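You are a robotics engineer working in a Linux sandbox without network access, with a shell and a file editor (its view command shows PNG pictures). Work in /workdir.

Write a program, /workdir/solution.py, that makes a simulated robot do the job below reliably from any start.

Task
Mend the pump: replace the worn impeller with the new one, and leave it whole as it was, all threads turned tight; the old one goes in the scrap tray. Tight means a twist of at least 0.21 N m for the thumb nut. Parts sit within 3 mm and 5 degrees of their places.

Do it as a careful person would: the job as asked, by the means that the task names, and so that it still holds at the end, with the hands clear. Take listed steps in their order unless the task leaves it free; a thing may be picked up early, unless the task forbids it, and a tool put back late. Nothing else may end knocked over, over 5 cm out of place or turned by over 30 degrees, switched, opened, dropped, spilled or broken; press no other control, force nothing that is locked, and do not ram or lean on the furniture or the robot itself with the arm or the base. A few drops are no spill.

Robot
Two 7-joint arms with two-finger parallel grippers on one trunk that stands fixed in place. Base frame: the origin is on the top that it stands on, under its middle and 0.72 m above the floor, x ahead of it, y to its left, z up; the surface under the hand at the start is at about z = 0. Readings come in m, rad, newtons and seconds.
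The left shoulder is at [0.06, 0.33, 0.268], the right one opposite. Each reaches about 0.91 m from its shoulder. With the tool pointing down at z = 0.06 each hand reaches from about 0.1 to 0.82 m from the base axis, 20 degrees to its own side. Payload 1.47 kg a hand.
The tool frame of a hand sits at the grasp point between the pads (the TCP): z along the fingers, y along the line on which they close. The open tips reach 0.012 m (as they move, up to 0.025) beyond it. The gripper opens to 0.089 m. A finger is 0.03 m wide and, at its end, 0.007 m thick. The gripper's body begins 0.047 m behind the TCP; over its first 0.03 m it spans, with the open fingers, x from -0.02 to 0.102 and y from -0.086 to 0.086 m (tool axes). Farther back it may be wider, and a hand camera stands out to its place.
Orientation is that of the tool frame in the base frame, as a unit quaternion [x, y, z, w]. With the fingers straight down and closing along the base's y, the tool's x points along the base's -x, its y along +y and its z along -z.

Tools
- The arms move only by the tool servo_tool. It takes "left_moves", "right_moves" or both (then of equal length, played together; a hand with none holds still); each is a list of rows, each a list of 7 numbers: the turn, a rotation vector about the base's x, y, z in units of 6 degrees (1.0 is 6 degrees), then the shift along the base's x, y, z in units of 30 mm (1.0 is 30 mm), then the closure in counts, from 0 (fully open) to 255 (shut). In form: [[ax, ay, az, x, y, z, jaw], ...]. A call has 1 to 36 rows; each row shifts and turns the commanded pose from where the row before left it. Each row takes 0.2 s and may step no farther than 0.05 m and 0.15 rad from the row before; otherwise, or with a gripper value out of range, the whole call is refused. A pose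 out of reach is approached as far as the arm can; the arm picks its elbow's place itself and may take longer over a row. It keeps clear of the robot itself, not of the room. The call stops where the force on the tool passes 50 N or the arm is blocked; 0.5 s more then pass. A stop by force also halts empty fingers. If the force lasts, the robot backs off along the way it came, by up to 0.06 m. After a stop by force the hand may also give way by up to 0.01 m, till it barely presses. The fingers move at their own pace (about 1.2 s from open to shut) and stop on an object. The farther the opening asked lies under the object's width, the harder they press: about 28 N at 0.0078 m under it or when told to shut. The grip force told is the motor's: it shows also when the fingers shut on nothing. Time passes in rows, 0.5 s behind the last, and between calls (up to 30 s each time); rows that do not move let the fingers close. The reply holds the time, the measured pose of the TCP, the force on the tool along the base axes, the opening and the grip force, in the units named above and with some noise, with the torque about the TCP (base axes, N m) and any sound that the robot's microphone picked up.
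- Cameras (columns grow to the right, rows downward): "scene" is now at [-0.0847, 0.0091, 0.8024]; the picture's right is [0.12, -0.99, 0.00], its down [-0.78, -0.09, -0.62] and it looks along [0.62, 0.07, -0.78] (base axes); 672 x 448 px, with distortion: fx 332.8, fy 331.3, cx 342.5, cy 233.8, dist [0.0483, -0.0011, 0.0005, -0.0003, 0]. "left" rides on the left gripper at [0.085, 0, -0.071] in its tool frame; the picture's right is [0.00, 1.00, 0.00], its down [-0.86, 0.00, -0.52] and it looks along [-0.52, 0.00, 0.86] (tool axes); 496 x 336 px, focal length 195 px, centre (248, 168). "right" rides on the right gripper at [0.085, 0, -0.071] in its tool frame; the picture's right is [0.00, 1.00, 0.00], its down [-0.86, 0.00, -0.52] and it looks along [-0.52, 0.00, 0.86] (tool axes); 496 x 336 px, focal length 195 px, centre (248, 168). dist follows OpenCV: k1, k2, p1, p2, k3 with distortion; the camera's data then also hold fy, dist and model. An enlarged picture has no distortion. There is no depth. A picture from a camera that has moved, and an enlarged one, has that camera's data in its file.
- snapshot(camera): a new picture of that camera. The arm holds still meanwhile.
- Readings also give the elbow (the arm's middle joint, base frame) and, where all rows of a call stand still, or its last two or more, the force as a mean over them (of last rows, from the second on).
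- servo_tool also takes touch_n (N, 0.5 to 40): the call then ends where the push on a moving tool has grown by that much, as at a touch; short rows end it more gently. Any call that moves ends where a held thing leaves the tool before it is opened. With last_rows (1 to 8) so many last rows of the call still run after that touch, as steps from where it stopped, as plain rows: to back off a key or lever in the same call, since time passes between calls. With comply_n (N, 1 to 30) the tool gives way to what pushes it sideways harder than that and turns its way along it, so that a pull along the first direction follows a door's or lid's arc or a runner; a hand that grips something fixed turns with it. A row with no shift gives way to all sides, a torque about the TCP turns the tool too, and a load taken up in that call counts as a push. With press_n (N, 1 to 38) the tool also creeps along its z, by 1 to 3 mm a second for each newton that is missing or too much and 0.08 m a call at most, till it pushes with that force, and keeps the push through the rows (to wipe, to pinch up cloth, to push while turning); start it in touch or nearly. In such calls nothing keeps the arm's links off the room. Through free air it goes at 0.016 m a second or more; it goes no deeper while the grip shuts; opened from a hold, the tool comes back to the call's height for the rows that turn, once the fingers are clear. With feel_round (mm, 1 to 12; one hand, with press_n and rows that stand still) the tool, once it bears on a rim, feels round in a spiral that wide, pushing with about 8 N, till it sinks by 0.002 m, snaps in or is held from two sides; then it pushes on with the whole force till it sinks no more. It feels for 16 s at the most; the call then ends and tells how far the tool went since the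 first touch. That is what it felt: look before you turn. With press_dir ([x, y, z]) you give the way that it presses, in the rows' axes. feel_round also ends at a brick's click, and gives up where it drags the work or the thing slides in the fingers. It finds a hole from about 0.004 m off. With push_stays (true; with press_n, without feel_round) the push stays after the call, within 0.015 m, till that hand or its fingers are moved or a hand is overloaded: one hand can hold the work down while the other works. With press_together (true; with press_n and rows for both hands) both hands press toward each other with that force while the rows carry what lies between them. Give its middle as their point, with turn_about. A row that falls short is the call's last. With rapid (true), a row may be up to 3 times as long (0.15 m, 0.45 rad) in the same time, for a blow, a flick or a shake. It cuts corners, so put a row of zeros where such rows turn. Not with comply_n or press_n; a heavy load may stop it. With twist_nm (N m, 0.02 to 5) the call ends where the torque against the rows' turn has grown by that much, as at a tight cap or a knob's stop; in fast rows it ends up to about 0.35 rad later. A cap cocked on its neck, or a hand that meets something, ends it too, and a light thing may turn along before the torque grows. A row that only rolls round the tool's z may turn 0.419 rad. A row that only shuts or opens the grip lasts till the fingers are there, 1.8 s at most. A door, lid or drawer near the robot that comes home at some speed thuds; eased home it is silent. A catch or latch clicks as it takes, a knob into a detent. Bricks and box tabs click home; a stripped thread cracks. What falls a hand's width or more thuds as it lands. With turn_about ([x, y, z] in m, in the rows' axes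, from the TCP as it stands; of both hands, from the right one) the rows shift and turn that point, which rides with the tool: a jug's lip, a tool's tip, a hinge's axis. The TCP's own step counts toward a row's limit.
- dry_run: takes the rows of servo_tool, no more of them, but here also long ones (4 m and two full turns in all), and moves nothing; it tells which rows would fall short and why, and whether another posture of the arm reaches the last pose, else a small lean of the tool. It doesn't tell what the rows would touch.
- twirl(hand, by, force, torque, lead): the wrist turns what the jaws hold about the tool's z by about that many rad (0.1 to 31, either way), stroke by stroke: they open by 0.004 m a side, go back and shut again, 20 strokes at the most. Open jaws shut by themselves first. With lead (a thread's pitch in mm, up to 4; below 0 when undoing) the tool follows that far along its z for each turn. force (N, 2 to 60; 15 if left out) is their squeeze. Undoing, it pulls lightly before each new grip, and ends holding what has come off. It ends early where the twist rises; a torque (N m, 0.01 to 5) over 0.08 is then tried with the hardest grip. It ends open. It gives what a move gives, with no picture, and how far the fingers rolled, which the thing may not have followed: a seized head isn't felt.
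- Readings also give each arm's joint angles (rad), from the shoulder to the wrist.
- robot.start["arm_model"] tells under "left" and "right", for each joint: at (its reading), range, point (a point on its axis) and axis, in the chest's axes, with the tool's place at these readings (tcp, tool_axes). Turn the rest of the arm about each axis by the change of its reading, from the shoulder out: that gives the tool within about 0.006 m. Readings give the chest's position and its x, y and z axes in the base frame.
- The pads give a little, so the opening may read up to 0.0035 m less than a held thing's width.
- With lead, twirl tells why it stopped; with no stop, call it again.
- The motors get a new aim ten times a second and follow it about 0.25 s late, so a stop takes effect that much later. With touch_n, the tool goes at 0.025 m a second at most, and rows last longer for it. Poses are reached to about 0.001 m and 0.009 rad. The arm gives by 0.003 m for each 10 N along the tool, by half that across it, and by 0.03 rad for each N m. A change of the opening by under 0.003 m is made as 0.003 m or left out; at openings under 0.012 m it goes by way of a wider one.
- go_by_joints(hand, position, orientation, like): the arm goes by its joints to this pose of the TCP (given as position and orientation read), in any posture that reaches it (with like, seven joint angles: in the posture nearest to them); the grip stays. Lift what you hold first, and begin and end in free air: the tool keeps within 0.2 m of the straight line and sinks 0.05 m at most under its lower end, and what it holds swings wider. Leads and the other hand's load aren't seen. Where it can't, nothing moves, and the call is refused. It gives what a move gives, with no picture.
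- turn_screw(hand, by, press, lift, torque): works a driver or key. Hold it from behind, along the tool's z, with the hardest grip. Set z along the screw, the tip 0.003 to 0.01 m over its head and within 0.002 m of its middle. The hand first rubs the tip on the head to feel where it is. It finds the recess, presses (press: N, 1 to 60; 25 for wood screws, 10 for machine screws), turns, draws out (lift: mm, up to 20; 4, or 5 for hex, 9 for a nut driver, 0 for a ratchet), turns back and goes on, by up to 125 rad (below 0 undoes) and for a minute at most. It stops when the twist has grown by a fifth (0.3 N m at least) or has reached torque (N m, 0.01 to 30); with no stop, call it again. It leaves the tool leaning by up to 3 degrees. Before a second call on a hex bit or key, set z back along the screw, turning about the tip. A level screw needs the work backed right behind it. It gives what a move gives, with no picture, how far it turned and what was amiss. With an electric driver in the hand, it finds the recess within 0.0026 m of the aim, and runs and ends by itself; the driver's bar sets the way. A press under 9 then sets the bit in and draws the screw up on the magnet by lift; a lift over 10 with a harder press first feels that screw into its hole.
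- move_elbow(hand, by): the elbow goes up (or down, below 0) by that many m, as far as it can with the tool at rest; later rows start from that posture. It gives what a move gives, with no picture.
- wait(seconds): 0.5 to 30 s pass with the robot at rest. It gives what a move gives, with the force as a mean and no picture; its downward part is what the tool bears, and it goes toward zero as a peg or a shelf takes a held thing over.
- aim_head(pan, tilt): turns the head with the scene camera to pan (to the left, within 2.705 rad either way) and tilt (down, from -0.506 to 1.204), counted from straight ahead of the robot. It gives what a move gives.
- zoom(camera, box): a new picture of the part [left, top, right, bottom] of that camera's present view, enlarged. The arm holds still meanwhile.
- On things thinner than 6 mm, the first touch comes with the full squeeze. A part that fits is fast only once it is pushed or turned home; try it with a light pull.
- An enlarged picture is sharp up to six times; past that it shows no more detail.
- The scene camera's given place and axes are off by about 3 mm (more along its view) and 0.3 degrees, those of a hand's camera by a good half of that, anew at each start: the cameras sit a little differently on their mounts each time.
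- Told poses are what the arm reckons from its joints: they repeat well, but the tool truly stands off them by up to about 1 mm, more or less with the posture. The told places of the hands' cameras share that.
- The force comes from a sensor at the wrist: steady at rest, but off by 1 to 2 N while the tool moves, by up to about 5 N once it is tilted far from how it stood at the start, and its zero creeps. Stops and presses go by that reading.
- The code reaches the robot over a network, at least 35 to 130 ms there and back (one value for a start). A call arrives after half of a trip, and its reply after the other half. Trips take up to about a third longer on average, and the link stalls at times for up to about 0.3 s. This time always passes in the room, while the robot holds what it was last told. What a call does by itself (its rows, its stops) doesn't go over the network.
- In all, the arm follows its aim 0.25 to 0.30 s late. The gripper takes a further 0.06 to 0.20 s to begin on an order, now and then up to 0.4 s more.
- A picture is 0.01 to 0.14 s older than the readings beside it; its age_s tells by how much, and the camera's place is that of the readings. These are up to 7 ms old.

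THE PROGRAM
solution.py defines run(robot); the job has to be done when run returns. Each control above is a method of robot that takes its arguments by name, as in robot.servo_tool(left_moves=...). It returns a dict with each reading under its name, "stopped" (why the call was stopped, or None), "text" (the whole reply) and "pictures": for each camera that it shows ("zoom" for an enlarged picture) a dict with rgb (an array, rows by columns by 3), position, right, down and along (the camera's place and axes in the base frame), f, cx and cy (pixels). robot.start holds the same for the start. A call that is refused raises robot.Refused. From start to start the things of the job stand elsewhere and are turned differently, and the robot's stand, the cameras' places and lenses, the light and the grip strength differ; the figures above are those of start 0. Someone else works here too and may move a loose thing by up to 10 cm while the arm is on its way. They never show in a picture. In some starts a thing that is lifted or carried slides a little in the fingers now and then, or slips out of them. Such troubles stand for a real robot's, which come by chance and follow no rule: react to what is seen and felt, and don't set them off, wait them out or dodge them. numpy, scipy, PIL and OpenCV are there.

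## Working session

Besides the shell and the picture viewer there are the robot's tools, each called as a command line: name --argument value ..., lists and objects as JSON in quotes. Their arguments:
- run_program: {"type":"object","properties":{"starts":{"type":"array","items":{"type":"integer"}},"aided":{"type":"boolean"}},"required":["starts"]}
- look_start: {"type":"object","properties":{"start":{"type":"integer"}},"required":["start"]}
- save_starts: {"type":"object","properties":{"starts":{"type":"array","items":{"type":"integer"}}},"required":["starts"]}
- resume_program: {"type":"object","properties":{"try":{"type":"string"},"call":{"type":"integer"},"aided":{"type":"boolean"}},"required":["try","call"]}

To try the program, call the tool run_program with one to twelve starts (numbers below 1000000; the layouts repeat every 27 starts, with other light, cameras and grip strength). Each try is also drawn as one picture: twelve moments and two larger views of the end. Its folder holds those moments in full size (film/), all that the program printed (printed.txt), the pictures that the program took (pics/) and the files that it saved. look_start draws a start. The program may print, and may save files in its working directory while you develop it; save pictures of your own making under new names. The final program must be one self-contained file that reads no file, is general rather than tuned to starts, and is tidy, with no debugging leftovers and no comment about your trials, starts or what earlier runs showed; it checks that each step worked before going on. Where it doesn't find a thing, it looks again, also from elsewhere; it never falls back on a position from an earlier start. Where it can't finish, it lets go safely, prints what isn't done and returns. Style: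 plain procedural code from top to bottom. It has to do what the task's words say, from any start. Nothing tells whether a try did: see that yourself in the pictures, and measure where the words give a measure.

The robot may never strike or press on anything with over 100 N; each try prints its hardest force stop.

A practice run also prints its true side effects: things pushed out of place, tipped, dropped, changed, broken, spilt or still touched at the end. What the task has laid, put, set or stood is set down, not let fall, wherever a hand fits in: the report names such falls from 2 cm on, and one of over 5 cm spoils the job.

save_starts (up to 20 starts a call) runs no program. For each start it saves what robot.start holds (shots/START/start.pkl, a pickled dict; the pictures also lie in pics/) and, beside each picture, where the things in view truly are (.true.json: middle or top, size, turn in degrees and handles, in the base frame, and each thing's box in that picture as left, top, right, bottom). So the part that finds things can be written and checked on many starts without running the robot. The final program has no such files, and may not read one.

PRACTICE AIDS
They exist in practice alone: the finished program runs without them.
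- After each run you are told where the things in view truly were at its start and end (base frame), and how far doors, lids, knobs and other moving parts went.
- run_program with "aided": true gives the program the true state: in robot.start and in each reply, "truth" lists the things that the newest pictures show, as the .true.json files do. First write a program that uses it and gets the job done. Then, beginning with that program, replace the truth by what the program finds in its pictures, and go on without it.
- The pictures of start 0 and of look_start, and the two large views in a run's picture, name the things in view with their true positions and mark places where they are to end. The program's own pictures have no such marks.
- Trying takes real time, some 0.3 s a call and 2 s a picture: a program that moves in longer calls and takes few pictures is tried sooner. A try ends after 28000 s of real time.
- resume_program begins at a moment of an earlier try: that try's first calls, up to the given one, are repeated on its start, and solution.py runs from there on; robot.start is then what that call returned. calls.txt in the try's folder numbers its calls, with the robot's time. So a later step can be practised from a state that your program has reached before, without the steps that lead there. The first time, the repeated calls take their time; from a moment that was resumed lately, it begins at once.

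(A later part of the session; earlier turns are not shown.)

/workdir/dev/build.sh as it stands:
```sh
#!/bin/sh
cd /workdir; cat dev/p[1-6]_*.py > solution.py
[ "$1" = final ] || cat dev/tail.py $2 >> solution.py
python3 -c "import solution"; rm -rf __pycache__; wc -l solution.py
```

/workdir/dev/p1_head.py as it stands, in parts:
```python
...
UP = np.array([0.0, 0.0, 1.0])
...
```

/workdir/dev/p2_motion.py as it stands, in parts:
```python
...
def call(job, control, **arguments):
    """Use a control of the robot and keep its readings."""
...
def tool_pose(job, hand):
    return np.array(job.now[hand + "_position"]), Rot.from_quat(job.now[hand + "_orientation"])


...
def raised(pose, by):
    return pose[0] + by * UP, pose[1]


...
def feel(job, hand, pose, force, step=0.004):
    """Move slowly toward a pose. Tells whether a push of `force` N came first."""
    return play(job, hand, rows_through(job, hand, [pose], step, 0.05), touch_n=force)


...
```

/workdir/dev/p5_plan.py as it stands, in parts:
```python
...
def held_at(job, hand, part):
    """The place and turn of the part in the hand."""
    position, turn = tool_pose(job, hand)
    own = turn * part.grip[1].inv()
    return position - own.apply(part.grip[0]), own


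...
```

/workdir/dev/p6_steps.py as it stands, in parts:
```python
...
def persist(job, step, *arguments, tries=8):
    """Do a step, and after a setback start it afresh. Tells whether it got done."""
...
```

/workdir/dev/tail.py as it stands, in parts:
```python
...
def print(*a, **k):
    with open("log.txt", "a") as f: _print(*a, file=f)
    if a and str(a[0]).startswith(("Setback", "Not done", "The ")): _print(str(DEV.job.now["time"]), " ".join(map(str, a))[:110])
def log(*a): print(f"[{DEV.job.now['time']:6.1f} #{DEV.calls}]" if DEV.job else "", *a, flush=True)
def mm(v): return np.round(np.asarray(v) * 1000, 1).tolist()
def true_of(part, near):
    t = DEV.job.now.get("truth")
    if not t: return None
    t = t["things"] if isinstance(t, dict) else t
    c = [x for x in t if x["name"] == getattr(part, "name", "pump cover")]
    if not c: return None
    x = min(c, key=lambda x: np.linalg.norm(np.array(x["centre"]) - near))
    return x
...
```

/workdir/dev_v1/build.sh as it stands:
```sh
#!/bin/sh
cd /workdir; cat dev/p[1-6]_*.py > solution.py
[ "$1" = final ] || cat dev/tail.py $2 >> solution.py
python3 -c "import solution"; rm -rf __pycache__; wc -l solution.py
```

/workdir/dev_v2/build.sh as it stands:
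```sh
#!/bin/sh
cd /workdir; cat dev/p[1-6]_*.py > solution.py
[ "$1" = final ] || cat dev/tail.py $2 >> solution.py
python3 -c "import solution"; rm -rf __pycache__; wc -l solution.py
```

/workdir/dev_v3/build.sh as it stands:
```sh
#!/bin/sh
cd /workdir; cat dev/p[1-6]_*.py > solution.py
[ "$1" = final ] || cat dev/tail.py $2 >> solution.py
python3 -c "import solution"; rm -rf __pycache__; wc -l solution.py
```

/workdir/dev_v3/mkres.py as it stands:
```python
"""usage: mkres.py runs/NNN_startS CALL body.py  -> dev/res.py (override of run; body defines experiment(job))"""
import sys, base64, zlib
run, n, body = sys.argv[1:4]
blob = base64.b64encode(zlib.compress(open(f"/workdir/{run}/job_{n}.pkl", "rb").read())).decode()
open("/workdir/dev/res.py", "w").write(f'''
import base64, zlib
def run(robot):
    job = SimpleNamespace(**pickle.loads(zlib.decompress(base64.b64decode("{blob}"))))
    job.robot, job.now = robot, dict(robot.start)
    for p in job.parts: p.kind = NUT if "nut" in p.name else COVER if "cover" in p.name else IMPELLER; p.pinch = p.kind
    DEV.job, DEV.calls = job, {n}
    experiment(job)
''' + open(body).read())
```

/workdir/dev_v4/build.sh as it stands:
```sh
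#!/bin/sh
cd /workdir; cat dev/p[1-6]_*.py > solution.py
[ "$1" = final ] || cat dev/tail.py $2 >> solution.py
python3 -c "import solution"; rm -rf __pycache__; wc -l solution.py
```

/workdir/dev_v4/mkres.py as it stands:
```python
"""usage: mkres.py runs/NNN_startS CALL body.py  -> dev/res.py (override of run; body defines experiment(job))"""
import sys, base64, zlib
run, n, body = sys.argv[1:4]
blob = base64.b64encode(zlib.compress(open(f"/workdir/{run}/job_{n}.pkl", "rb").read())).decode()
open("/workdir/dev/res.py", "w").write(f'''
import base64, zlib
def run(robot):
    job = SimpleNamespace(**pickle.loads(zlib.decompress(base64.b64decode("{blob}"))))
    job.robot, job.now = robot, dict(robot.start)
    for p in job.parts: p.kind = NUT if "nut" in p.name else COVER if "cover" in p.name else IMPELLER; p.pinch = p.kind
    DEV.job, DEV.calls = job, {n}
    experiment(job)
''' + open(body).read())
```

resume_program --try "037_start272" --call 182 --aided true

```text
start 272: the program ran to its end; ended at 573 s after 155 calls; force stops 0; side effects: none; picture: runs/040_start272/film.png
truly, at the start (base frame, m): new impeller middle [0.09, 0.17, 0.02], turned 156.0 degrees; pump cover middle [0.24, 0.05, 0.09], turned -90.0 degrees; thumb nut middle [0.24, 0.118, 0.089], turned -90.0 degrees; thumb nut middle [0.24, -0.018, 0.089], turned -90.0 degrees; worn impeller middle [0.24, 0.05, 0.072], turned -90.0 degrees; scrap top [0.297, 0.228, 0.004], turned 166.0 degrees; leaflet middle [0.553, 0.134, 0.133], turned -100.0 degrees; scrap tray middle [0.297, 0.228, 0.018], turned 166.0 degrees
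truly, at the end (base frame, m): new impeller middle [0.09, 0.17, 0.02], turned 156.0 degrees; pump cover middle [0.24, 0.05, 0.09], turned -91.0 degrees; thumb nut middle [0.385, 0.08, 0.009], turned -97.0 degrees; thumb nut middle [0.316, 0.009, 0.014], turned 4.0 degrees; worn impeller middle [0.24, 0.05, 0.072], turned -90.0 degrees; scrap top [0.297, 0.228, 0.004], turned 166.0 degrees; scrap tray middle [0.297, 0.228, 0.018], turned 166.0 degrees; leaflet middle [0.553, 0.134, 0.133], turned -100.0 degrees
327.7 Setback: the fingers met something on the way to the thumb nut
358.0 Setback: the thumb nut does not lie as it seemed to
419.9 Setback: the fingers met something on the way to the thumb nut
439.9 Setback: neither hand can get at the thumb nut
469.9 Setback: neither hand can get at the thumb nut
496.1 Setback: neither hand can get at the thumb nut
517.7 Setback: neither hand can get at the thumb nut
573.0 Setback: the fingers met something on the way to the thumb nut
573.0 The result False
```

```bash
cd /workdir; dev/build.sh; cp -r dev dev_v5
```

```text
1770 solution.py
```

run_program --starts '[299,301,304,308,310,311,317,321,297,300,302,303]'

```text
start 299: the program ran to its end; ended at 825 s after 553 calls; force stops 0; side effects: none; picture: runs/041_start299/film.png
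truly, at the start (base frame, m): new impeller middle [0.09, 0.17, 0.02], turned 156.0 degrees; pump cover middle [0.24, 0.05, 0.09], turned -90.0 degrees; thumb nut middle [0.24, 0.118, 0.089], turned -90.0 degrees; thumb nut middle [0.24, -0.018, 0.089], turned -90.0 degrees; worn impeller middle [0.24, 0.05, 0.072], turned -90.0 degrees; scrap top [0.297, 0.228, 0.004], turned 166.0 degrees; leaflet middle [0.553, 0.134, 0.133], turned -100.0 degrees; scrap tray middle [0.297, 0.228, 0.018], turned 166.0 degrees
truly, at the end (base frame, m): new impeller middle [0.24, 0.05, 0.072], turned 156.0 degrees; pump cover middle [0.24, 0.049, 0.09], turned -90.0 degrees; thumb nut middle [0.24, 0.118, 0.089], turned -149.0 degrees; thumb nut middle [0.24, -0.018, 0.089], turned 100.0 degrees; worn impeller middle [0.301, 0.231, 0.024], turned -92.0 degrees; scrap top [0.297, 0.228, 0.004], turned 166.0 degrees
825.2 The pump is mended.

start 301: the program ran to its end; ended at 811 s after 440 calls; force stops 0; side effects: none; picture: runs/041_start301/film.png
truly, at the start (base frame, m): new impeller middle [0.389, 0.39, 0.02], turned -81.0 degrees; pump cover middle [0.311, 0.255, 0.09], turned -135.0 degrees; thumb nut middle [0.359, 0.303, 0.089], turned -135.0 degrees; thumb nut middle [0.263, 0.206, 0.089], turned -135.0 degrees; worn impeller middle [0.311, 0.255, 0.072], turned -135.0 degrees; scrap top [0.552, 0.325, 0.004], turned -135.0 degrees; leaflet middle [0.617, 0.105, 0.133], turned -136.0 degrees; scrap tray middle [0.552, 0.325, 0.018], turned -135.0 degrees
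truly, at the end (base frame, m): new impeller middle [0.311, 0.255, 0.072], turned -79.0 degrees; pump cover middle [0.311, 0.255, 0.09], turned -135.0 degrees; thumb nut middle [0.359, 0.303, 0.089], turned 33.0 degrees; thumb nut middle [0.263, 0.206, 0.089], turned 48.0 degrees; worn impeller middle [0.552, 0.33, 0.024], turned -74.0 degrees; scrap top [0.552, 0.325, 0.004], turned -135.0 degrees
811.1 The pump is mended.

start 304: the program ran to its end; ended at 1188 s after 624 calls; force stops 0; side effects: none; picture: runs/041_start304/film.png
truly, at the start (base frame, m): new impeller middle [0.18, 0.316, 0.02], turned -55.0 degrees; pump cover middle [0.311, 0.255, 0.09], turned -135.0 degrees; thumb nut middle [0.359, 0.303, 0.089], turned -135.0 degrees; thumb nut middle [0.263, 0.206, 0.089], turned -135.0 degrees; worn impeller middle [0.311, 0.255, 0.072], turned -135.0 degrees; scrap top [0.472, 0.368, 0.004], turned 89.0 degrees; scrap tray middle [0.472, 0.368, 0.018], turned 89.0 degrees; leaflet middle [0.673, 0.137, 0.133], turned -129.0 degrees
truly, at the end (base frame, m): pump cover middle [0.311, 0.254, 0.09], turned -135.0 degrees; thumb nut middle [0.359, 0.303, 0.089], turned 41.0 degrees; thumb nut middle [0.263, 0.206, 0.089], turned 99.0 degrees; worn impeller middle [0.476, 0.368, 0.024], turned -135.0 degrees; scrap top [0.472, 0.368, 0.004], turned 89.0 degrees
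679.6 Setback: the fingers missed the thumb nut
1187.4 The pump is mended.

start 308: the program ran to its end; ended at 873 s after 490 calls; force stops 0; side effects: none; picture: runs/041_start308/film.png
truly, at the start (base frame, m): new impeller middle [0.1, 0.108, 0.02], turned 75.0 degrees; pump cover middle [0.19, 0.0, 0.09], turned -90.0 degrees; thumb nut middle [0.19, 0.068, 0.089], turned -90.0 degrees; thumb nut middle [0.19, -0.068, 0.089], turned -90.0 degrees; worn impeller middle [0.19, 0.0, 0.072], turned -90.0 degrees; scrap top [0.263, 0.18, 0.004], turned 33.0 degrees; leaflet middle [0.496, 0.067, 0.133], turned -90.0 degrees; scrap tray middle [0.263, 0.18, 0.018], turned 33.0 degrees
truly, at the end (base frame, m): new impeller middle [0.19, 0.0, 0.072], turned 75.0 degrees; pump cover middle [0.19, 0.0, 0.09], turned -90.0 degrees; thumb nut middle [0.19, 0.068, 0.089], turned 144.0 degrees; thumb nut middle [0.19, -0.068, 0.089], turned -132.0 degrees; worn impeller middle [0.26, 0.185, 0.024], turned -90.0 degrees; scrap top [0.263, 0.18, 0.004], turned 33.0 degrees
314.8 Setback: the pump cover slipped out of the fingers
872.6 The pump is mended.

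start 310: the program ran to its end; ended at 784 s after 461 calls; force stops 0; side effects: none; picture: runs/041_start310/film.png
truly, at the start (base frame, m): new impeller middle [0.064, 0.126, 0.02], turned 90.0 degrees; pump cover middle [0.24, 0.05, 0.09], turned -90.0 degrees; thumb nut middle [0.24, 0.118, 0.089], turned -90.0 degrees; thumb nut middle [0.24, -0.018, 0.089], turned -90.0 degrees; worn impeller middle [0.24, 0.05, 0.072], turned -90.0 degrees; scrap top [0.306, 0.207, 0.004], turned -92.0 degrees; leaflet middle [0.521, 0.112, 0.133], turned -87.0 degrees; scrap tray middle [0.306, 0.207, 0.018], turned -92.0 degrees
truly, at the end (base frame, m): new impeller middle [0.24, 0.05, 0.072], turned 90.0 degrees; pump cover middle [0.24, 0.05, 0.09], turned -90.0 degrees; thumb nut middle [0.24, 0.118, 0.089], turned 87.0 degrees; thumb nut middle [0.24, -0.018, 0.089], turned 105.0 degrees; worn impeller middle [0.306, 0.211, 0.024], turned -91.0 degrees; scrap top [0.306, 0.207, 0.004], turned -92.0 degrees
784.3 The pump is mended.

start 311: the program ran to its end; ended at 853 s after 465 calls; force stops 0; side effects: none; picture: runs/041_start311/film.png
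truly, at the start (base frame, m): new impeller middle [0.496, -0.266, 0.02], turned -161.0 degrees; pump cover middle [0.29, -0.276, 0.09], turned 135.0 degrees; thumb nut middle [0.338, -0.324, 0.089], turned 135.0 degrees; thumb nut middle [0.242, -0.228, 0.089], turned 135.0 degrees; worn impeller middle [0.29, -0.276, 0.072], turned 135.0 degrees; scrap top [0.361, -0.516, 0.004], turned 135.0 degrees; scrap tray middle [0.361, -0.516, 0.018], turned 135.0 degrees; leaflet middle [0.199, -0.649, 0.133], turned 131.0 degrees
truly, at the end (base frame, m): new impeller middle [0.29, -0.275, 0.072], turned -161.0 degrees; pump cover middle [0.29, -0.275, 0.09], turned 135.0 degrees; thumb nut middle [0.338, -0.324, 0.089], turned 5.0 degrees; thumb nut middle [0.242, -0.228, 0.089], turned 167.0 degrees
truly, parts that move: clipper lever turns from -45 (shut) to 8 (open) degrees: -45 at the start, -45 to -45 on the way, -45 at the end
852.9 The pump is mended.

start 317: the program ran to its end; ended at 740 s after 453 calls; force stops 0; side effects: none; picture: runs/041_start317/film.png
truly, at the start (base frame, m): new impeller middle [0.096, 0.097, 0.02], turned -85.0 degrees; pump cover middle [0.19, 0.0, 0.09], turned -90.0 degrees; thumb nut middle [0.19, 0.068, 0.089], turned -90.0 degrees; thumb nut middle [0.19, -0.068, 0.089], turned -90.0 degrees; worn impeller middle [0.19, 0.0, 0.072], turned -90.0 degrees; scrap top [0.266, 0.172, 0.004], turned -41.0 degrees; leaflet middle [0.522, 0.169, 0.133], turned -89.0 degrees; scrap tray middle [0.266, 0.172, 0.018], turned -41.0 degrees
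truly, at the end (base frame, m): new impeller middle [0.19, 0.0, 0.072], turned -85.0 degrees; pump cover middle [0.191, 0.0, 0.09], turned -90.0 degrees; thumb nut middle [0.19, 0.068, 0.089], turned -42.0 degrees; thumb nut middle [0.19, -0.068, 0.089], turned -108.0 degrees; worn impeller middle [0.264, 0.17, 0.024], turned -75.0 degrees; scrap top [0.266, 0.172, 0.004], turned -41.0 degrees
739.5 The pump is mended.

start 321: the program ran to its end; ended at 1013 s after 545 calls; force stops 0; side effects: none; picture: runs/041_start321/film.png
truly, at the start (base frame, m): new impeller middle [0.262, 0.405, 0.02], turned -11.0 degrees; pump cover middle [0.24, 0.255, 0.09], turned -135.0 degrees; thumb nut middle [0.288, 0.303, 0.089], turned -135.0 degrees; thumb nut middle [0.192, 0.207, 0.089], turned -135.0 degrees; worn impeller middle [0.24, 0.255, 0.072], turned -135.0 degrees; scrap top [0.481, 0.325, 0.004], turned -135.0 degrees; leaflet middle [0.505, 0.085, 0.133], turned -135.0 degrees; scrap tray middle [0.481, 0.325, 0.018], turned -135.0 degrees
truly, at the end (base frame, m): new impeller middle [0.24, 0.255, 0.072], turned -10.0 degrees; pump cover middle [0.24, 0.255, 0.09], turned -135.0 degrees; thumb nut middle [0.288, 0.303, 0.089], turned 101.0 degrees; thumb nut middle [0.192, 0.207, 0.089], turned -172.0 degrees; worn impeller middle [0.481, 0.332, 0.024], turned 179.0 degrees; scrap top [0.481, 0.325, 0.004], turned -135.0 degrees
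575.7 Setback: the pump cover slipped out of the fingers
1013.0 The pump is mended.

start 297: the program ran to its end; ended at 768 s after 443 calls; force stops 0; side effects: none; picture: runs/041_start297/film.png
truly, at the start (base frame, m): new impeller middle [0.669, 0.108, 0.02], turned -52.0 degrees; pump cover middle [0.45, 0.06, 0.09], turned 180.0 degrees; thumb nut middle [0.518, 0.06, 0.089], turned 180.0 degrees; thumb nut middle [0.382, 0.06, 0.089], turned 180.0 degrees; worn impeller middle [0.45, 0.06, 0.072], turned 180.0 degrees; scrap top [0.67, -0.06, 0.004], turned 180.0 degrees; leaflet middle [0.646, -0.262, 0.133], turned 180.0 degrees; scrap tray middle [0.67, -0.06, 0.018], turned 180.0 degrees
truly, at the end (base frame, m): new impeller middle [0.45, 0.059, 0.072], turned -55.0 degrees; pump cover middle [0.45, 0.059, 0.09], turned -180.0 degrees; thumb nut middle [0.518, 0.06, 0.089], turned -163.0 degrees; thumb nut middle [0.382, 0.06, 0.089], turned -11.0 degrees; worn impeller middle [0.671, -0.065, 0.024], turned 180.0 degrees; scrap top [0.67, -0.06, 0.004], turned 180.0 degrees
767.6 The pump is mended.

start 300: the program ran to its end; ended at 856 s after 472 calls; force stops 0; side effects: none; picture: runs/041_start300/film.png
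truly, at the start (base frame, m): new impeller middle [0.401, 0.045, 0.02], turned -165.0 degrees; pump cover middle [0.55, 0.06, 0.09], turned 180.0 degrees; thumb nut middle [0.618, 0.06, 0.089], turned 180.0 degrees; thumb nut middle [0.482, 0.06, 0.089], turned 180.0 degrees; scrap top [0.788, 0.086, 0.004], turned 164.0 degrees; leaflet middle [0.633, -0.195, 0.133], turned -163.0 degrees
truly, at the end (base frame, m): new impeller middle [0.55, 0.06, 0.072], turned -166.0 degrees; pump cover middle [0.55, 0.061, 0.09], turned 180.0 degrees; thumb nut middle [0.618, 0.06, 0.089], turned -177.0 degrees; thumb nut middle [0.482, 0.06, 0.089], turned -19.0 degrees; worn impeller middle [0.79, 0.084, 0.024], turned -165.0 degrees; scrap top [0.788, 0.086, 0.004], turned 164.0 degrees
460.7 Setback: the fingers missed the thumb nut
855.6 The pump is mended.

start 302: the program ran to its end; ended at 821 s after 464 calls; force stops 0; side effects: none; picture: runs/041_start302/film.png
truly, at the start (base frame, m): new impeller middle [0.686, -0.243, 0.02], turned -163.0 degrees; pump cover middle [0.396, -0.17, 0.09], turned 135.0 degrees; thumb nut middle [0.444, -0.218, 0.089], turned 135.0 degrees; thumb nut middle [0.348, -0.122, 0.089], turned 135.0 degrees; worn impeller middle [0.396, -0.17, 0.072], turned 135.0 degrees; scrap top [0.467, -0.41, 0.004], turned 135.0 degrees; leaflet middle [0.321, -0.537, 0.133], turned 135.0 degrees; scrap tray middle [0.467, -0.41, 0.018], turned 135.0 degrees
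truly, at the end (base frame, m): new impeller middle [0.396, -0.169, 0.072], turned -164.0 degrees; pump cover middle [0.396, -0.169, 0.09], turned 135.0 degrees; thumb nut middle [0.444, -0.218, 0.089], turned 119.0 degrees; thumb nut middle [0.348, -0.122, 0.089], turned -166.0 degrees; worn impeller middle [0.471, -0.404, 0.024], turned 135.0 degrees; scrap top [0.467, -0.41, 0.004], turned 135.0 degrees; clipper lever middle [0.025, -0.951, 0.56], turned to -45.0 degrees (shut -45.0, open 8.0)
truly, parts that move: clipper lever turns from -45 (shut) to 8 (open) degrees: -45 at the start, -45 to -45 on the way, -45 at the end
460.8 Setback: the fingers missed the thumb nut
821.3 The pump is mended.

start 303: the program ran to its end; ended at 917 s after 530 calls; force stops 0; side effects: none; picture: runs/041_start303/film.png
truly, at the start (base frame, m): new impeller middle [0.703, 0.09, 0.02], turned -43.0 degrees; pump cover middle [0.55, 0.06, 0.09], turned 180.0 degrees; thumb nut middle [0.618, 0.06, 0.089], turned 180.0 degrees; thumb nut middle [0.482, 0.06, 0.089], turned 180.0 degrees; worn impeller middle [0.55, 0.06, 0.072], turned 180.0 degrees; scrap top [0.77, -0.06, 0.004], turned 180.0 degrees; leaflet middle [0.649, -0.278, 0.133], turned -179.0 degrees
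truly, at the end (base frame, m): new impeller middle [0.55, 0.06, 0.072], turned 3.0 degrees; pump cover middle [0.55, 0.06, 0.09], turned 180.0 degrees; thumb nut middle [0.618, 0.06, 0.089], turned -152.0 degrees; thumb nut middle [0.482, 0.06, 0.089], turned -2.0 degrees; worn impeller middle [0.775, -0.06, 0.024], turned -162.0 degrees; scrap top [0.77, -0.06, 0.004], turned 180.0 degrees
345.5 Setback: the worn impeller does not lift
458.1 Setback: the new impeller does not sit right
916.8 The pump is mended.
```

```bash
cd /workdir; grep -l -i -E "leant|blocked" runs/041_*/log.txt; grep -h -i -E "leant|blocked" runs/041_*/log.txt | cut -c1-250 | head; echo; grep -v "dry:" runs/041_start303/log.txt | sed -n '/== scrap/,/== refit pump/p' | cut -c1-210
```

```text
[ 329.9 #200] == scrap worn impeller dry runs 30
[ 329.9 #202]   choose_grasp ('worn impeller', ('left', [-0.79, 0.52]))
[ 332.6 #204]   look worn impeller v011 at [551.0, 60.2, 52.0] moved [0.2, -0.4] share 0.95 
[ 345.5 #211]    stop {'touch_n': 36}  [548.2, 69.1, 128.7] [2.9, 0.0, 11.8] -0.05 0.022 
Setback: the worn impeller does not lift
[ 358.1 #218]    stop {'touch_n': 4}  [449.2, -78.8, 50.2] [0.6, 0.1, 0.8] -0.06 0.022 
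[ 361.5 #220]   let_go ('worn impeller', [460.2, -85.0, -2.0])
[ 373.1 #227]   snapshot left v012
[ 373.1 #227]   spot_part ('worn impeller', 1.18, [460.2, -85.0, 0.0])
[ 373.1 #229]   choose_grasp ('worn impeller', ('left', [-0.52, 0.52]))
[ 379.0 #232]   look worn impeller v013 at [461.7, -84.6, 0.0] moved [1.5, 0.4] share 0.98 
[ 402.9 #246]   snapshot left v014
[ 402.9 #246]   spot_tray (np.float64(0.73), [775.0, -60.0, 0.0])
[ 409.6 #248]    stop {'touch_n': 4}  [764.7, -53.4, 57.1] [1.1, 0.5, 1.2] -0.06 0.022 
[ 413.0 #250]   let_go ('worn impeller', [775.8, -59.9, 3.8])
[ 414.4 #252]   look worn impeller v015 at [776.1, -58.8, 4.0] moved [0.3, 1.0] share 0.92 
[ 414.4 #253]   snapshot left v016
[ 414.4 #253]   spot_tray (np.float64(0.96), [775.0, -60.0, 0.0])
[ 414.4 #253] == refit new impeller dry runs 40
[ 414.4 #255]   choose_grasp ('new impeller', ('left', [-0.26, 0.0]))
[ 417.0 #257]   look new impeller v017 at [703.6, 90.0, 0.0] moved [-0.6, 1.7] share 0.88 
[ 437.1 #269]   held new impeller v018 slid [-0.3, 0.7, -0.0] [0. 0.] share 0.75 
[ 442.5 #272]    stop {'touch_n': 4}  [550.2, 60.1, 107.6] [0.2, 0.1, 0.3] 0.0 0.022 
[ 443.9 #273]    stop {'touch_n': 6}  [550.3, 60.1, 107.6] [0.6, 0.1, 0.1] -0.02 0.022 
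[ 445.2 #274]    stop {'touch_n': 8}  [550.3, 60.1, 107.6] [0.6, -0.3, 0.1] 0.01 0.022 
[ 447.7 #276]    stop {'touch_n': 14}  [550.8, 59.7, 107.2] [0.5, -2.2, -0.3] 0.02 0.022 
[ 451.3 #278]    note {'touch_n': 25} None [553.7, 59.1, 101.1] [-6.6, -0.4, 19.4] 0.01 0.022 
[ 451.3 #278]   push_on ('new impeller', 'off seat', [3.2, -2.0, 1.2], [-6.6, -0.4, 19.4])
[ 455.1 #280]   let_go ('new impeller', [554.1, 58.6, 53.2])
[ 458.1 #283]   seated? v019 [551.2, 60.3, 60.3] share 0.89
Setback: the new impeller does not sit right
[ 465.0 #289]   snapshot left v020
[ 465.0 #289]   spot_part ('new impeller', 0.45, [361.9, 225.6, 0.0])
[ 473.7 #295]   lying new impeller ['v021', 'v022'] cpu 12 ([551.0, 61.0, 62.0], 'tilt 1 share 0.81', '')
[ 486.7 #297]   choose_righting ('left', 'heading 5.50 leans 0.00 0.00 end 0.00')
[ 490.8 #299]   look new impeller v023 at [551.3, 60.0, 62.0] moved [0.5, -1.3] share 0.95 
[ 516.0 #314]    stop {'touch_n': 4}  [460.5, -84.6, 52.7] [0.7, -0.4, -0.5] 0.0 0.022 
[ 519.4 #316]   let_go ('new impeller', [460.3, -84.9, 4.2])
[ 525.6 #319]   snapshot left v024
[ 525.6 #319]   spot_part ('new impeller', 1.12, [460.3, -84.9, 0.0])
[ 525.6 #321]   choose_grasp ('new impeller', ('left', [3.67, -0.0]))
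[ 529.1 #323]   look new impeller v025 at [460.1, -83.7, 0.0] moved [-0.2, 1.2] share 0.93 
[ 550.3 #335]   held new impeller v026 slid [0.3, 0.2, 0.0] [0. 0.] share 0.73 
[ 555.2 #337]    stop {'touch_n': 4}  [551.1, 60.9, 107.7] [0.9, -0.1, -0.1] 0.0 0.022 
[ 556.5 #338]    stop {'touch_n': 6}  [551.1, 60.9, 107.7] [1.0, -0.5, 0.0] -0.01 0.022 
[ 557.9 #339]    stop {'touch_n': 8}  [551.1, 60.9, 107.7] [1.2, -0.4, 0.1] 0.0 0.022 
[ 560.4 #341]    stop {'touch_n': 14}  [551.5, 60.9, 107.4] [1.9, -0.9, -1.0] -0.01 0.022 
[ 563.8 #343]    note {'touch_n': 25} None [551.6, 60.3, 100.3] [-5.6, 3.1, 18.7] 0.01 0.022 
[ 563.8 #343]   push_on ('new impeller', 'off seat', [0.7, -0.8, -0.7], [-5.6, 3.1, 18.7])
[ 568.0 #345]   let_go ('new impeller', [551.6, 59.8, 51.3])
[ 570.8 #348]   seated? v027 [550.6, 60.4, 53.5] share 0.93
[ 570.8 #348] == refit pump cover dry runs 56
```

View /workdir/runs/041_start304/film.png

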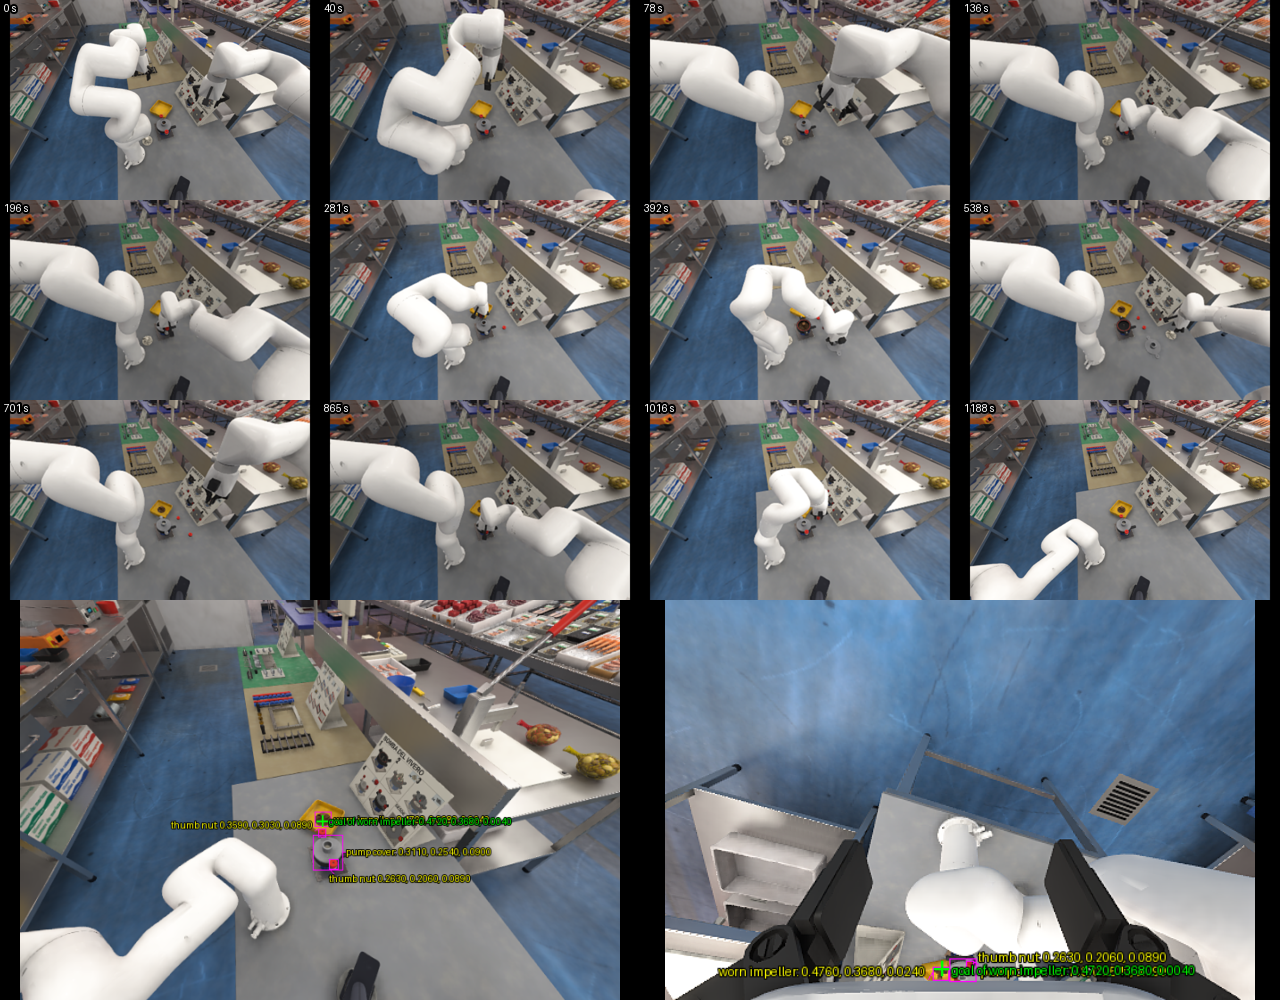

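```bash
cd /workdir; for d in runs/0{22,29,31,33,36,37,41}_start*; do f=$d/log.txt; [ -f $f ] || continue; p=$(grep "push_on ('new" $f | sed 's/.*off seat., //' | tr '\n' ' '); s=$(grep -A4 "push_on ('new" $f | grep "seated?" | sed 's/.*, \([0-9.]*\)\] share.*/\1/' | tr '\n' ' '); l=$(grep -c "does not lift" $f); echo "${d#runs/} $p seat $s nolift $l"; done | awk '{print}' | cut -c1-170
```

```text
022_start109 [-0.6, 0.1, 0.1], [-0.4, 1.3, 0.6])  seat 53.3  nolift 0
022_start111 [0.4, -0.3, 0.1], [1.0, 0.0, 0.9])  seat 53.0  nolift 0
022_start114 [4.1, -1.2, 3.8], [-0.1, 0.3, -0.1]) [-0.5, -0.1, 0.0], [-0.1, -0.1, 0.0])  seat 60.7 52.9  nolift 0
022_start116 [-0.5, 0.5, 0.0], [0.7, 0.9, 1.0])  seat 53.1  nolift 0
022_start118 [0.1, -0.8, -5.2], [-10.1, 3.0, 20.5])  seat 53.0  nolift 0
022_start119 [1.4, -1.1, -0.8], [2.8, -1.3, 0.0])  seat 52.7  nolift 0
022_start122 [-0.1, 0.1, -0.0], [0.0, -0.2, -0.2])  seat 53.0  nolift 0
022_start123  seat  nolift 0
022_start126 [0.2, 1.1, -0.3], [0.3, 1.4, 0.5])  seat 53.1  nolift 0
022_start128 [-0.4, -0.5, 0.3], [-1.7, -1.0, 0.0])  seat 53.3  nolift 0
022_start130 [0.1, 0.6, -0.0], [-0.2, -0.2, 0.8])  seat 53.0  nolift 0
022_start134 [0.6, 0.3, 0.2], [2.3, -0.2, -2.4])  seat 52.9  nolift 0
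029_start135 [0.7, 0.3, -0.1], [-0.1, -0.2, 0.6])  seat 52.9  nolift 0
029_start137 [0.4, 0.5, 0.3], [0.5, 0.6, 1.0])  seat 53.5  nolift 0
029_start139 [0.9, 0.0, 0.6], [-0.5, -0.1, 0.6])  seat 53.2  nolift 0
029_start140 [0.1, 0.3, 0.9], [-0.9, -0.7, 0.9])  seat 53.0  nolift 0
029_start142 [-0.4, 1.0, -0.1], [0.6, 0.7, 0.6])  seat 52.9  nolift 0
029_start144 [0.6, 0.4, 0.0], [-0.4, 0.3, 0.8])  seat 53.3  nolift 0
029_start147 [0.6, 0.4, -0.1], [-0.1, 1.3, 0.5])  seat 52.9  nolift 0
029_start148 [0.4, 0.1, -0.1], [-0.3, 0.2, 0.3])  seat 54.0  nolift 0
029_start151 [0.4, -0.4, 0.1], [0.8, -1.1, 0.2])  seat 53.0  nolift 0
029_start152 [-0.4, -0.2, -0.0], [-0.6, 0.4, 0.8])  seat 53.1  nolift 0
029_start154 [0.2, -0.3, 0.1], [-0.8, 0.6, 0.3])  seat 53.3  nolift 0
029_start159  seat  nolift 0
031_start146 [0.0, 0.6, -0.1], [0.2, 0.0, 0.9])  seat 53.0  nolift 0
031_start149 [0.3, 0.1, 0.1], [0.2, 0.0, 0.7])  seat 53.1  nolift 0
031_start150 [1.5, 0.3, -4.9], [-3.1, -7.1, 16.6])  seat 53.1  nolift 0
031_start155 [0.2, 0.4, -0.0], [0.3, -0.1, 0.0])  seat 53.3  nolift 0
031_start156 [-0.4, -0.1, 0.3], [0.1, 0.2, 0.6])  seat 53.3  nolift 0
031_start158 [-0.3, 1.1, 0.5], [-1.4, 3.1, 0.8])  seat 53.3  nolift 0
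031_start160 [-0.4, -0.8, 0.1], [-0.8, 0.0, 0.5])  seat 53.1  nolift 0
031_start166 [0.2, -0.6, -0.1], [-0.3, 0.1, 0.7])  seat 53.2  nolift 0
031_start169  seat  nolift 0
031_start176 [-0.9, -0.5, -0.4], [-2.4, -4.4, 1.8])  seat 53.1  nolift 0
031_start186 [-1.3, 1.7, -0.4], [-4.7, 0.2, 11.2])  seat 51.9  nolift 0
031_start213 [-0.5, -0.8, 0.8], [1.1, 1.3, -1.6])  seat 49.6  nolift 0
033_start169 [0.0, 0.7, -0.1], [0.3, -0.9, 0.6])  seat 53.1  nolift 0
033_start176 [0.4, -0.4, -0.0], [-0.1, -0.5, 0.7])  seat 53.6  nolift 0
033_start213  seat  nolift 0
033_start218 [0.2, -0.3, 0.4], [1.1, 0.2, 0.2])  seat 53.0  nolift 0
033_start220 [0.1, -0.9, 1.0], [-0.4, -0.4, 0.1])  seat 53.1  nolift 0
033_start227 [0.9, -0.8, -0.6], [0.5, 0.1, 0.3])  seat 52.8  nolift 0
036_start213 [0.0, 0.3, -0.3], [-3.3, -9.6, 19.6])  seat 52.9  nolift 0
036_start221 [-0.3, 0.4, 0.0], [-0.5, 0.0, 0.4])  seat 53.4  nolift 0
036_start223 [0.6, -0.6, -0.2], [0.8, -2.9, 1.2])  seat 53.5  nolift 0
036_start229 [0.2, 1.0, -4.2], [-2.9, -9.2, 19.7])  seat 53.2  nolift 0
036_start230 [0.7, -0.2, -0.1], [0.3, -0.3, 0.4])  seat 52.8  nolift 0
036_start231 [2.0, 1.0, -6.9], [-3.0, -2.6, 13.1])  seat 52.8  nolift 0
036_start236 [0.5, 0.3, -0.1], [0.3, -0.3, 0.5])  seat 52.9  nolift 0
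036_start240 [-0.3, -1.0, 0.5], [-0.2, 0.0, 0.6])  seat 53.1  nolift 0
036_start267 [-0.6, 0.2, 0.2], [-0.4, -0.1, -0.7])  seat 53.1  nolift 0
037_start270 [0.6, -0.5, 0.0], [-0.2, 0.1, 0.3])  seat 52.6  nolift 0
037_start272  seat  nolift 0
037_start274 [-0.1, 0.3, -0.2], [-0.8, 0.1, 0.4])  seat 53.6  nolift 0
037_start277 [0.2, 0.8, 0.1], [-0.1, 0.1, -0.3])  seat 53.1  nolift 0
037_start281 [-0.1, -0.4, 0.4], [0.4, 0.0, 0.1])  seat 53.1  nolift 0
037_start283 [0.3, 0.2, -4.7], [-4.0, -8.3, 20.4])  seat 53.4  nolift 0
037_start284 [0.4, -0.1, 0.0], [-0.3, 0.9, 0.8])  seat 54.0  nolift 0
037_start290 [0.6, -0.1, 0.5], [0.2, 0.2, 1.3])  seat 53.4  nolift 0
037_start294 [-0.8, 0.3, -0.4], [0.9, 0.8, 0.2])  seat 53.0  nolift 0
037_start296 [0.7, 0.7, 1.1], [0.3, 0.1, 0.7])  seat 54.3  nolift 0
041_start297 [0.8, 0.9, 0.7], [0.0, 1.3, -0.6])  seat 53.0  nolift 0
041_start299 [0.4, 0.0, 0.0], [-0.4, 0.1, -0.2])  seat 53.1  nolift 0
041_start300 [0.3, -0.8, 0.1], [1.1, 0.1, 0.7])  seat 52.8  nolift 0
041_start301 [-0.1, -0.7, 1.1], [-0.4, -0.3, -0.7])  seat 53.1  nolift 0
041_start302 [0.5, 0.0, 0.2], [0.0, -0.1, 0.0])  seat 52.6  nolift 0
041_start303 [3.2, -2.0, 1.2], [-6.6, -0.4, 19.4]) [0.7, -0.8, -0.7], [-5.6, 3.1, 18.7])  seat 60.3 53.5  nolift 1
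041_start304 [-0.2, 0.1, 0.1], [0.6, -1.3, 0.8])  seat 52.7  nolift 0
041_start308 [0.6, 0.2, 0.0], [0.0, -0.5, 1.2])  seat 52.9  nolift 0
041_start310 [-0.1, 0.0, -0.3], [0.3, 0.7, 0.6])  seat 52.9  nolift 0
041_start311 [0.3, -0.0, 0.1], [-0.4, -0.4, 0.4])  seat 53.1  nolift 0
041_start317 [0.1, 0.4, 0.2], [0.9, -1.1, 0.4])  seat 52.5  nolift 0
041_start321 [0.2, -0.4, 1.3], [0.0, -0.6, 0.9])  seat 53.4  nolift 0
```

```bash
cd /workdir; for d in runs/022_start114 runs/022_start118 runs/031_start150 runs/031_start186 runs/036_start213 runs/036_start229 runs/036_start231 runs/037_start283; do echo "--- $d"; grep -v "dry:" $d/log.txt | sed -n '/== scrap/,/== refit pump/p' | grep -E "stop|note|choose_grasp|push_on|seated" | grep -v "touch_n': [468]}" | cut -c1-150; done; grep -n -E "^ *(209|210|211|212|213|276|277|278|279)\b" runs/041_start303/calls.txt | cut -c1-260
```

```text
--- runs/022_start114
[ 336.7 #189]   choose_grasp ('worn impeller', ('left', [-0.79, 0.75]))
[ 372.8 #212]   choose_grasp ('new impeller', ('left', [-0.26, 0.0]))
[ 399.6 #229]    stop {'touch_n': 14}  [552.5, 59.7, 113.3] [2.9, -0.2, -1.1] -0.02 0.0221 
[ 403.1 #230]    stop {'touch_n': 25}  [554.2, 59.5, 105.2] [0.3, 0.1, -0.3] -0.02 0.0221 
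[ 405.9 #231]    stop {'touch_n': 38}  [554.3, 59.5, 105.0] [-0.1, 0.3, -0.1] -0.01 0.0221 
[ 405.9 #231]   push_on ('new impeller', 'off seat', [4.1, -1.2, 3.8], [-0.1, 0.3, -0.1])
[ 412.3 #236]   seated? v017 [551.4, 60.0, 60.7] share 0.65
[ 482.7 #277]   choose_grasp ('new impeller', ('left', [-0.26, 0.0]))
[ 510.5 #293]   push_on ('new impeller', 'off seat', [-0.5, -0.1, 0.0], [-0.1, -0.1, 0.0])
[ 517.0 #298]   seated? v025 [551.4, 59.7, 52.9] share 0.93
--- runs/022_start118
[ 327.4 #181]   choose_grasp ('worn impeller', ('left', [-0.79, 0.75]))
[ 346.0 #193]    stop {'touch_n': 36} stopped in row 9 (left hand): the held thing left the tool; the commanded pose is now the measured one [539.1, 7
[ 470.0 #238]   choose_grasp ('worn impeller', ('left', [-1.05, 0.75]))
[ 493.7 #253]   choose_grasp ('worn impeller', ('left', [-1.05, 0.75]))
[ 502.2 #262]   choose_grasp ('worn impeller', ('left', [-1.31, 0.75]))
[ 539.7 #286]   choose_grasp ('new impeller', ('left', [-0.52, -0.0]))
[ 567.8 #305]    stop {'touch_n': 14}  [552.2, 58.5, 112.5] [-0.5, -0.7, 0.7] 0.0 0.0215 
[ 570.2 #306]    stop {'touch_n': 25}  [552.4, 58.4, 109.5] [2.5, -3.9, -4.1] 0.0 0.0215 
[ 573.6 #307]    note {'touch_n': 38} None [552.1, 58.6, 96.0] [-10.1, 3.0, 20.5] -0.08 0.0215 
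[ 573.6 #307]   push_on ('new impeller', 'off seat', [0.1, -0.8, -5.2], [-10.1, 3.0, 20.5])
[ 580.9 #312]   seated? v028 [551.1, 60.4, 53.0] share 0.89
--- runs/031_start150
[ 325.7 #197]   choose_grasp ('worn impeller', ('right', [0.79, 0.0]))
[ 361.6 #219]   choose_grasp ('new impeller', ('right', [0.52, 0.0]))
[ 391.3 #240]    stop {'touch_n': 14}  [360.9, -204.3, 112.0] [1.9, -2.2, -1.5] 0.02 0.022 
[ 395.2 #242]    note {'touch_n': 25} None [360.7, -204.2, 95.4] [-3.1, -7.1, 16.6] 0.08 0.0216 
[ 395.2 #242]   push_on ('new impeller', 'off seat', [1.5, 0.3, -4.9], [-3.1, -7.1, 16.6])
[ 402.6 #247]   seated? v017 [359.9, -204.1, 53.1] share 0.91
--- runs/031_start186
[ 305.3 #180]   choose_grasp ('worn impeller', ('right', [1.57, 0.52]))
[ 338.2 #200]   choose_grasp ('new impeller', None)
[ 340.1 #202]   choose_grasp ('new impeller', ('right', [1.57, 0.52]))
[ 369.5 #220]   choose_grasp ('new impeller', ('right', [1.57, 0.0]))
[ 387.9 #233]    stop {} stopped in row 16 (right hand): the held thing left the tool; the commanded pose is now the measured one [235.0, 216.5, 165.6
[ 398.4 #243]   choose_grasp ('new impeller', ('right', [2.36, -0.0]))
[ 431.4 #262]    note {'touch_n': 14} None [240.7, 254.9, 100.1] [-4.7, 0.2, 11.2] 0.0 0.0221 
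[ 431.4 #262]   push_on ('new impeller', 'off seat', [-1.3, 1.7, -0.4], [-4.7, 0.2, 11.2])
[ 438.3 #267]   seated? v017 [241.2, 255.6, 51.9] share 0.92
--- runs/036_start213
[ 421.4 #240]   choose_grasp ('worn impeller', ('right', [1.57, 0.52]))
[ 459.4 #264]   choose_grasp ('new impeller', None)
[ 480.6 #273]   choose_grasp ('new impeller', ('right', [1.31, 0.52]))
[ 538.9 #304]   choose_grasp ('new impeller', ('right', [1.57, 0.0]))
[ 575.4 #327]    stop {'touch_n': 14}  [240.7, 253.6, 109.0] [-0.6, 0.2, -0.4] 0.0 0.0216 
[ 579.0 #329]    note {'touch_n': 25} None [240.5, 253.6, 99.8] [-3.3, -9.6, 19.6] 0.04 0.0216 
[ 579.0 #329]   push_on ('new impeller', 'off seat', [0.0, 0.3, -0.3], [-3.3, -9.6, 19.6])
[ 586.6 #335]   seated? v018 [240.8, 254.2, 52.9] share 0.85
--- runs/036_start229
[ 348.1 #210]   choose_grasp ('worn impeller', ('right', [1.31, -0.0]))
[ 385.6 #253]   choose_grasp ('new impeller', None)
[ 388.4 #280]   choose_grasp ('new impeller', ('right', [0.0, -0.3]))
[ 428.2 #302]   choose_grasp ('new impeller', ('right', [2.09, -0.0]))
[ 465.3 #327]    stop {'touch_n': 14}  [239.9, 50.5, 104.6] [0.6, -0.9, -0.2] -0.01 0.0218 
[ 468.6 #329]    note {'touch_n': 25} None [239.5, 51.7, 96.2] [-2.9, -9.2, 19.7] 0.0 0.0218 
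[ 468.6 #329]   push_on ('new impeller', 'off seat', [0.2, 1.0, -4.2], [-2.9, -9.2, 19.7])
[ 476.2 #335]   seated? v018 [239.7, 50.9, 53.2] share 0.85
--- runs/036_start231
[ 330.8 #203]   choose_grasp ('worn impeller', ('right', [0.79, 0.0]))
[ 368.6 #227]   choose_grasp ('new impeller', ('right', [0.52, 0.0]))
[ 405.9 #252]    stop {'touch_n': 14}  [360.6, -204.8, 103.0] [-0.6, -0.5, 0.8] -0.03 0.022 
[ 408.9 #254]    note {'touch_n': 25} None [362.2, -203.4, 93.8] [-3.0, -2.6, 13.1] 0.08 0.0217 
[ 408.9 #254]   push_on ('new impeller', 'off seat', [2.0, 1.0, -6.9], [-3.0, -2.6, 13.1])
[ 415.4 #259]   seated? v017 [360.4, -204.1, 52.8] share 0.92
--- runs/037_start283
[ 368.1 #232]   choose_grasp ('worn impeller', ('right', [1.31, -0.0]))
[ 388.7 #246]    note {} None [298.4, 173.8, 166.5] [0.7, 0.7, 0.3] -0.01 0.0336 heard: thud
[ 443.0 #280]   choose_grasp ('worn impeller', ('right', [-0.79, -0.0]))
[ 481.7 #321]   choose_grasp ('new impeller', None)
[ 481.7 #339]   choose_grasp ('new impeller', ('right', [0.26, -0.3]))
[ 521.4 #362]   choose_grasp ('new impeller', ('right', [-0.79, -0.0]))
[ 556.8 #383]    stop {'touch_n': 14}  [240.2, 50.0, 103.5] [0.9, 0.7, 0.3] -0.02 0.022 
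[ 559.9 #385]    note {'touch_n': 25} None [240.0, 50.4, 95.1] [-4.0, -8.3, 20.4] -0.02 0.022 
[ 559.9 #385]   push_on ('new impeller', 'off seat', [0.3, 0.2, -4.7], [-4.0, -8.3, 20.4])
[ 567.7 #391]   seated? v024 [240.7, 50.0, 53.4] share 0.93
209:209 341.6 s servo_tool
210:210 342.9 s servo_tool
211:211 345.5 s servo_tool
212:212 345.6 s dry_run
213:213 348.4 s servo_tool
276:276 447.7 s servo_tool
277:277 448.5 s servo_tool
278:278 451.3 s servo_tool
279:279 452.9 s servo_tool
```

```bash
cd /workdir; cat > /tmp/b.py <<'E'
def show(job, hand, part, tag):
    at = held_at(job, hand, part)[0]; x = true_of(part, at + 0.02 * UP)
    log(tag, "tcp", mm(tool_pose(job, hand)[0]), "thinks", mm(at)[2], "true", x and (x["centre"], x["tilt"], x["foot_top_z"]), "F", job.now[hand + "_contact_force"], "M", job.now[hand + "_moment"], job.now[hand + "_gripper_width"], job.now[hand + "_grip_force"])
def sink(job, hand, part, over):
    kind = part.kind
    for force in (4, 6, 8):
        height = held_at(job, hand, part)[0][2]
        feel(job, hand, raised(tool_pose(job, hand), kind.rest - 0.003 - force / 2500 - height), force, 0.002)
        show(job, hand, part, f"touch {force}")
    for force in (10, 14, 18, 22, 26, 30, 34, 38):
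        r = call(job, "servo_tool", **{hand + "_moves": [[0, 0, 0, 0, 0, 0, job.jaw[hand]]] * 8}, press_n=force)
        show(job, hand, part, f"press {force}")
    log(r["text"][-600:])
    call(job, "wait", seconds=1.0); show(job, hand, part, "after")
    return True
def experiment(job):
    print("The result", persist(job, refit, job.new, tries=1))
E
python3 dev/mkres.py runs/041_start303 253 /tmp/b.py; dev/build.sh x dev/res.py
```

```text
1795 solution.py
```

resume_program --try "041_start303" --call 253 --aided true

```text
start 303: the program ran to its end; ended at 468 s after 31 calls; force stops 0; side effects: none; picture: runs/042_start303/film.png
truly, at the start (base frame, m): new impeller middle [0.703, 0.09, 0.02], turned -43.0 degrees; pump cover middle [0.55, 0.06, 0.09], turned 180.0 degrees; thumb nut middle [0.618, 0.06, 0.089], turned 180.0 degrees; thumb nut middle [0.482, 0.06, 0.089], turned 180.0 degrees; worn impeller middle [0.55, 0.06, 0.072], turned 180.0 degrees; scrap top [0.77, -0.06, 0.004], turned 180.0 degrees; leaflet middle [0.649, -0.278, 0.133], turned -179.0 degrees
truly, at the end (base frame, m): new impeller middle [0.55, 0.06, 0.072], turned -42.0 degrees; pump cover middle [0.429, 0.246, 0.018], turned 180.0 degrees; thumb nut middle [0.625, 0.2, 0.009], turned -128.0 degrees; thumb nut middle [0.399, 0.019, 0.009], turned 9.0 degrees; worn impeller middle [0.775, -0.06, 0.024], turned -162.0 degrees; scrap top [0.77, -0.06, 0.004], turned 180.0 degrees; scrap tray middle [0.77, -0.06, 0.018], turned 180.0 degrees; leaflet middle [0.649, -0.278, 0.133], turned -179.0 degrees
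467.8 Setback: the fingers caught on the new impeller
467.8 The result False
```

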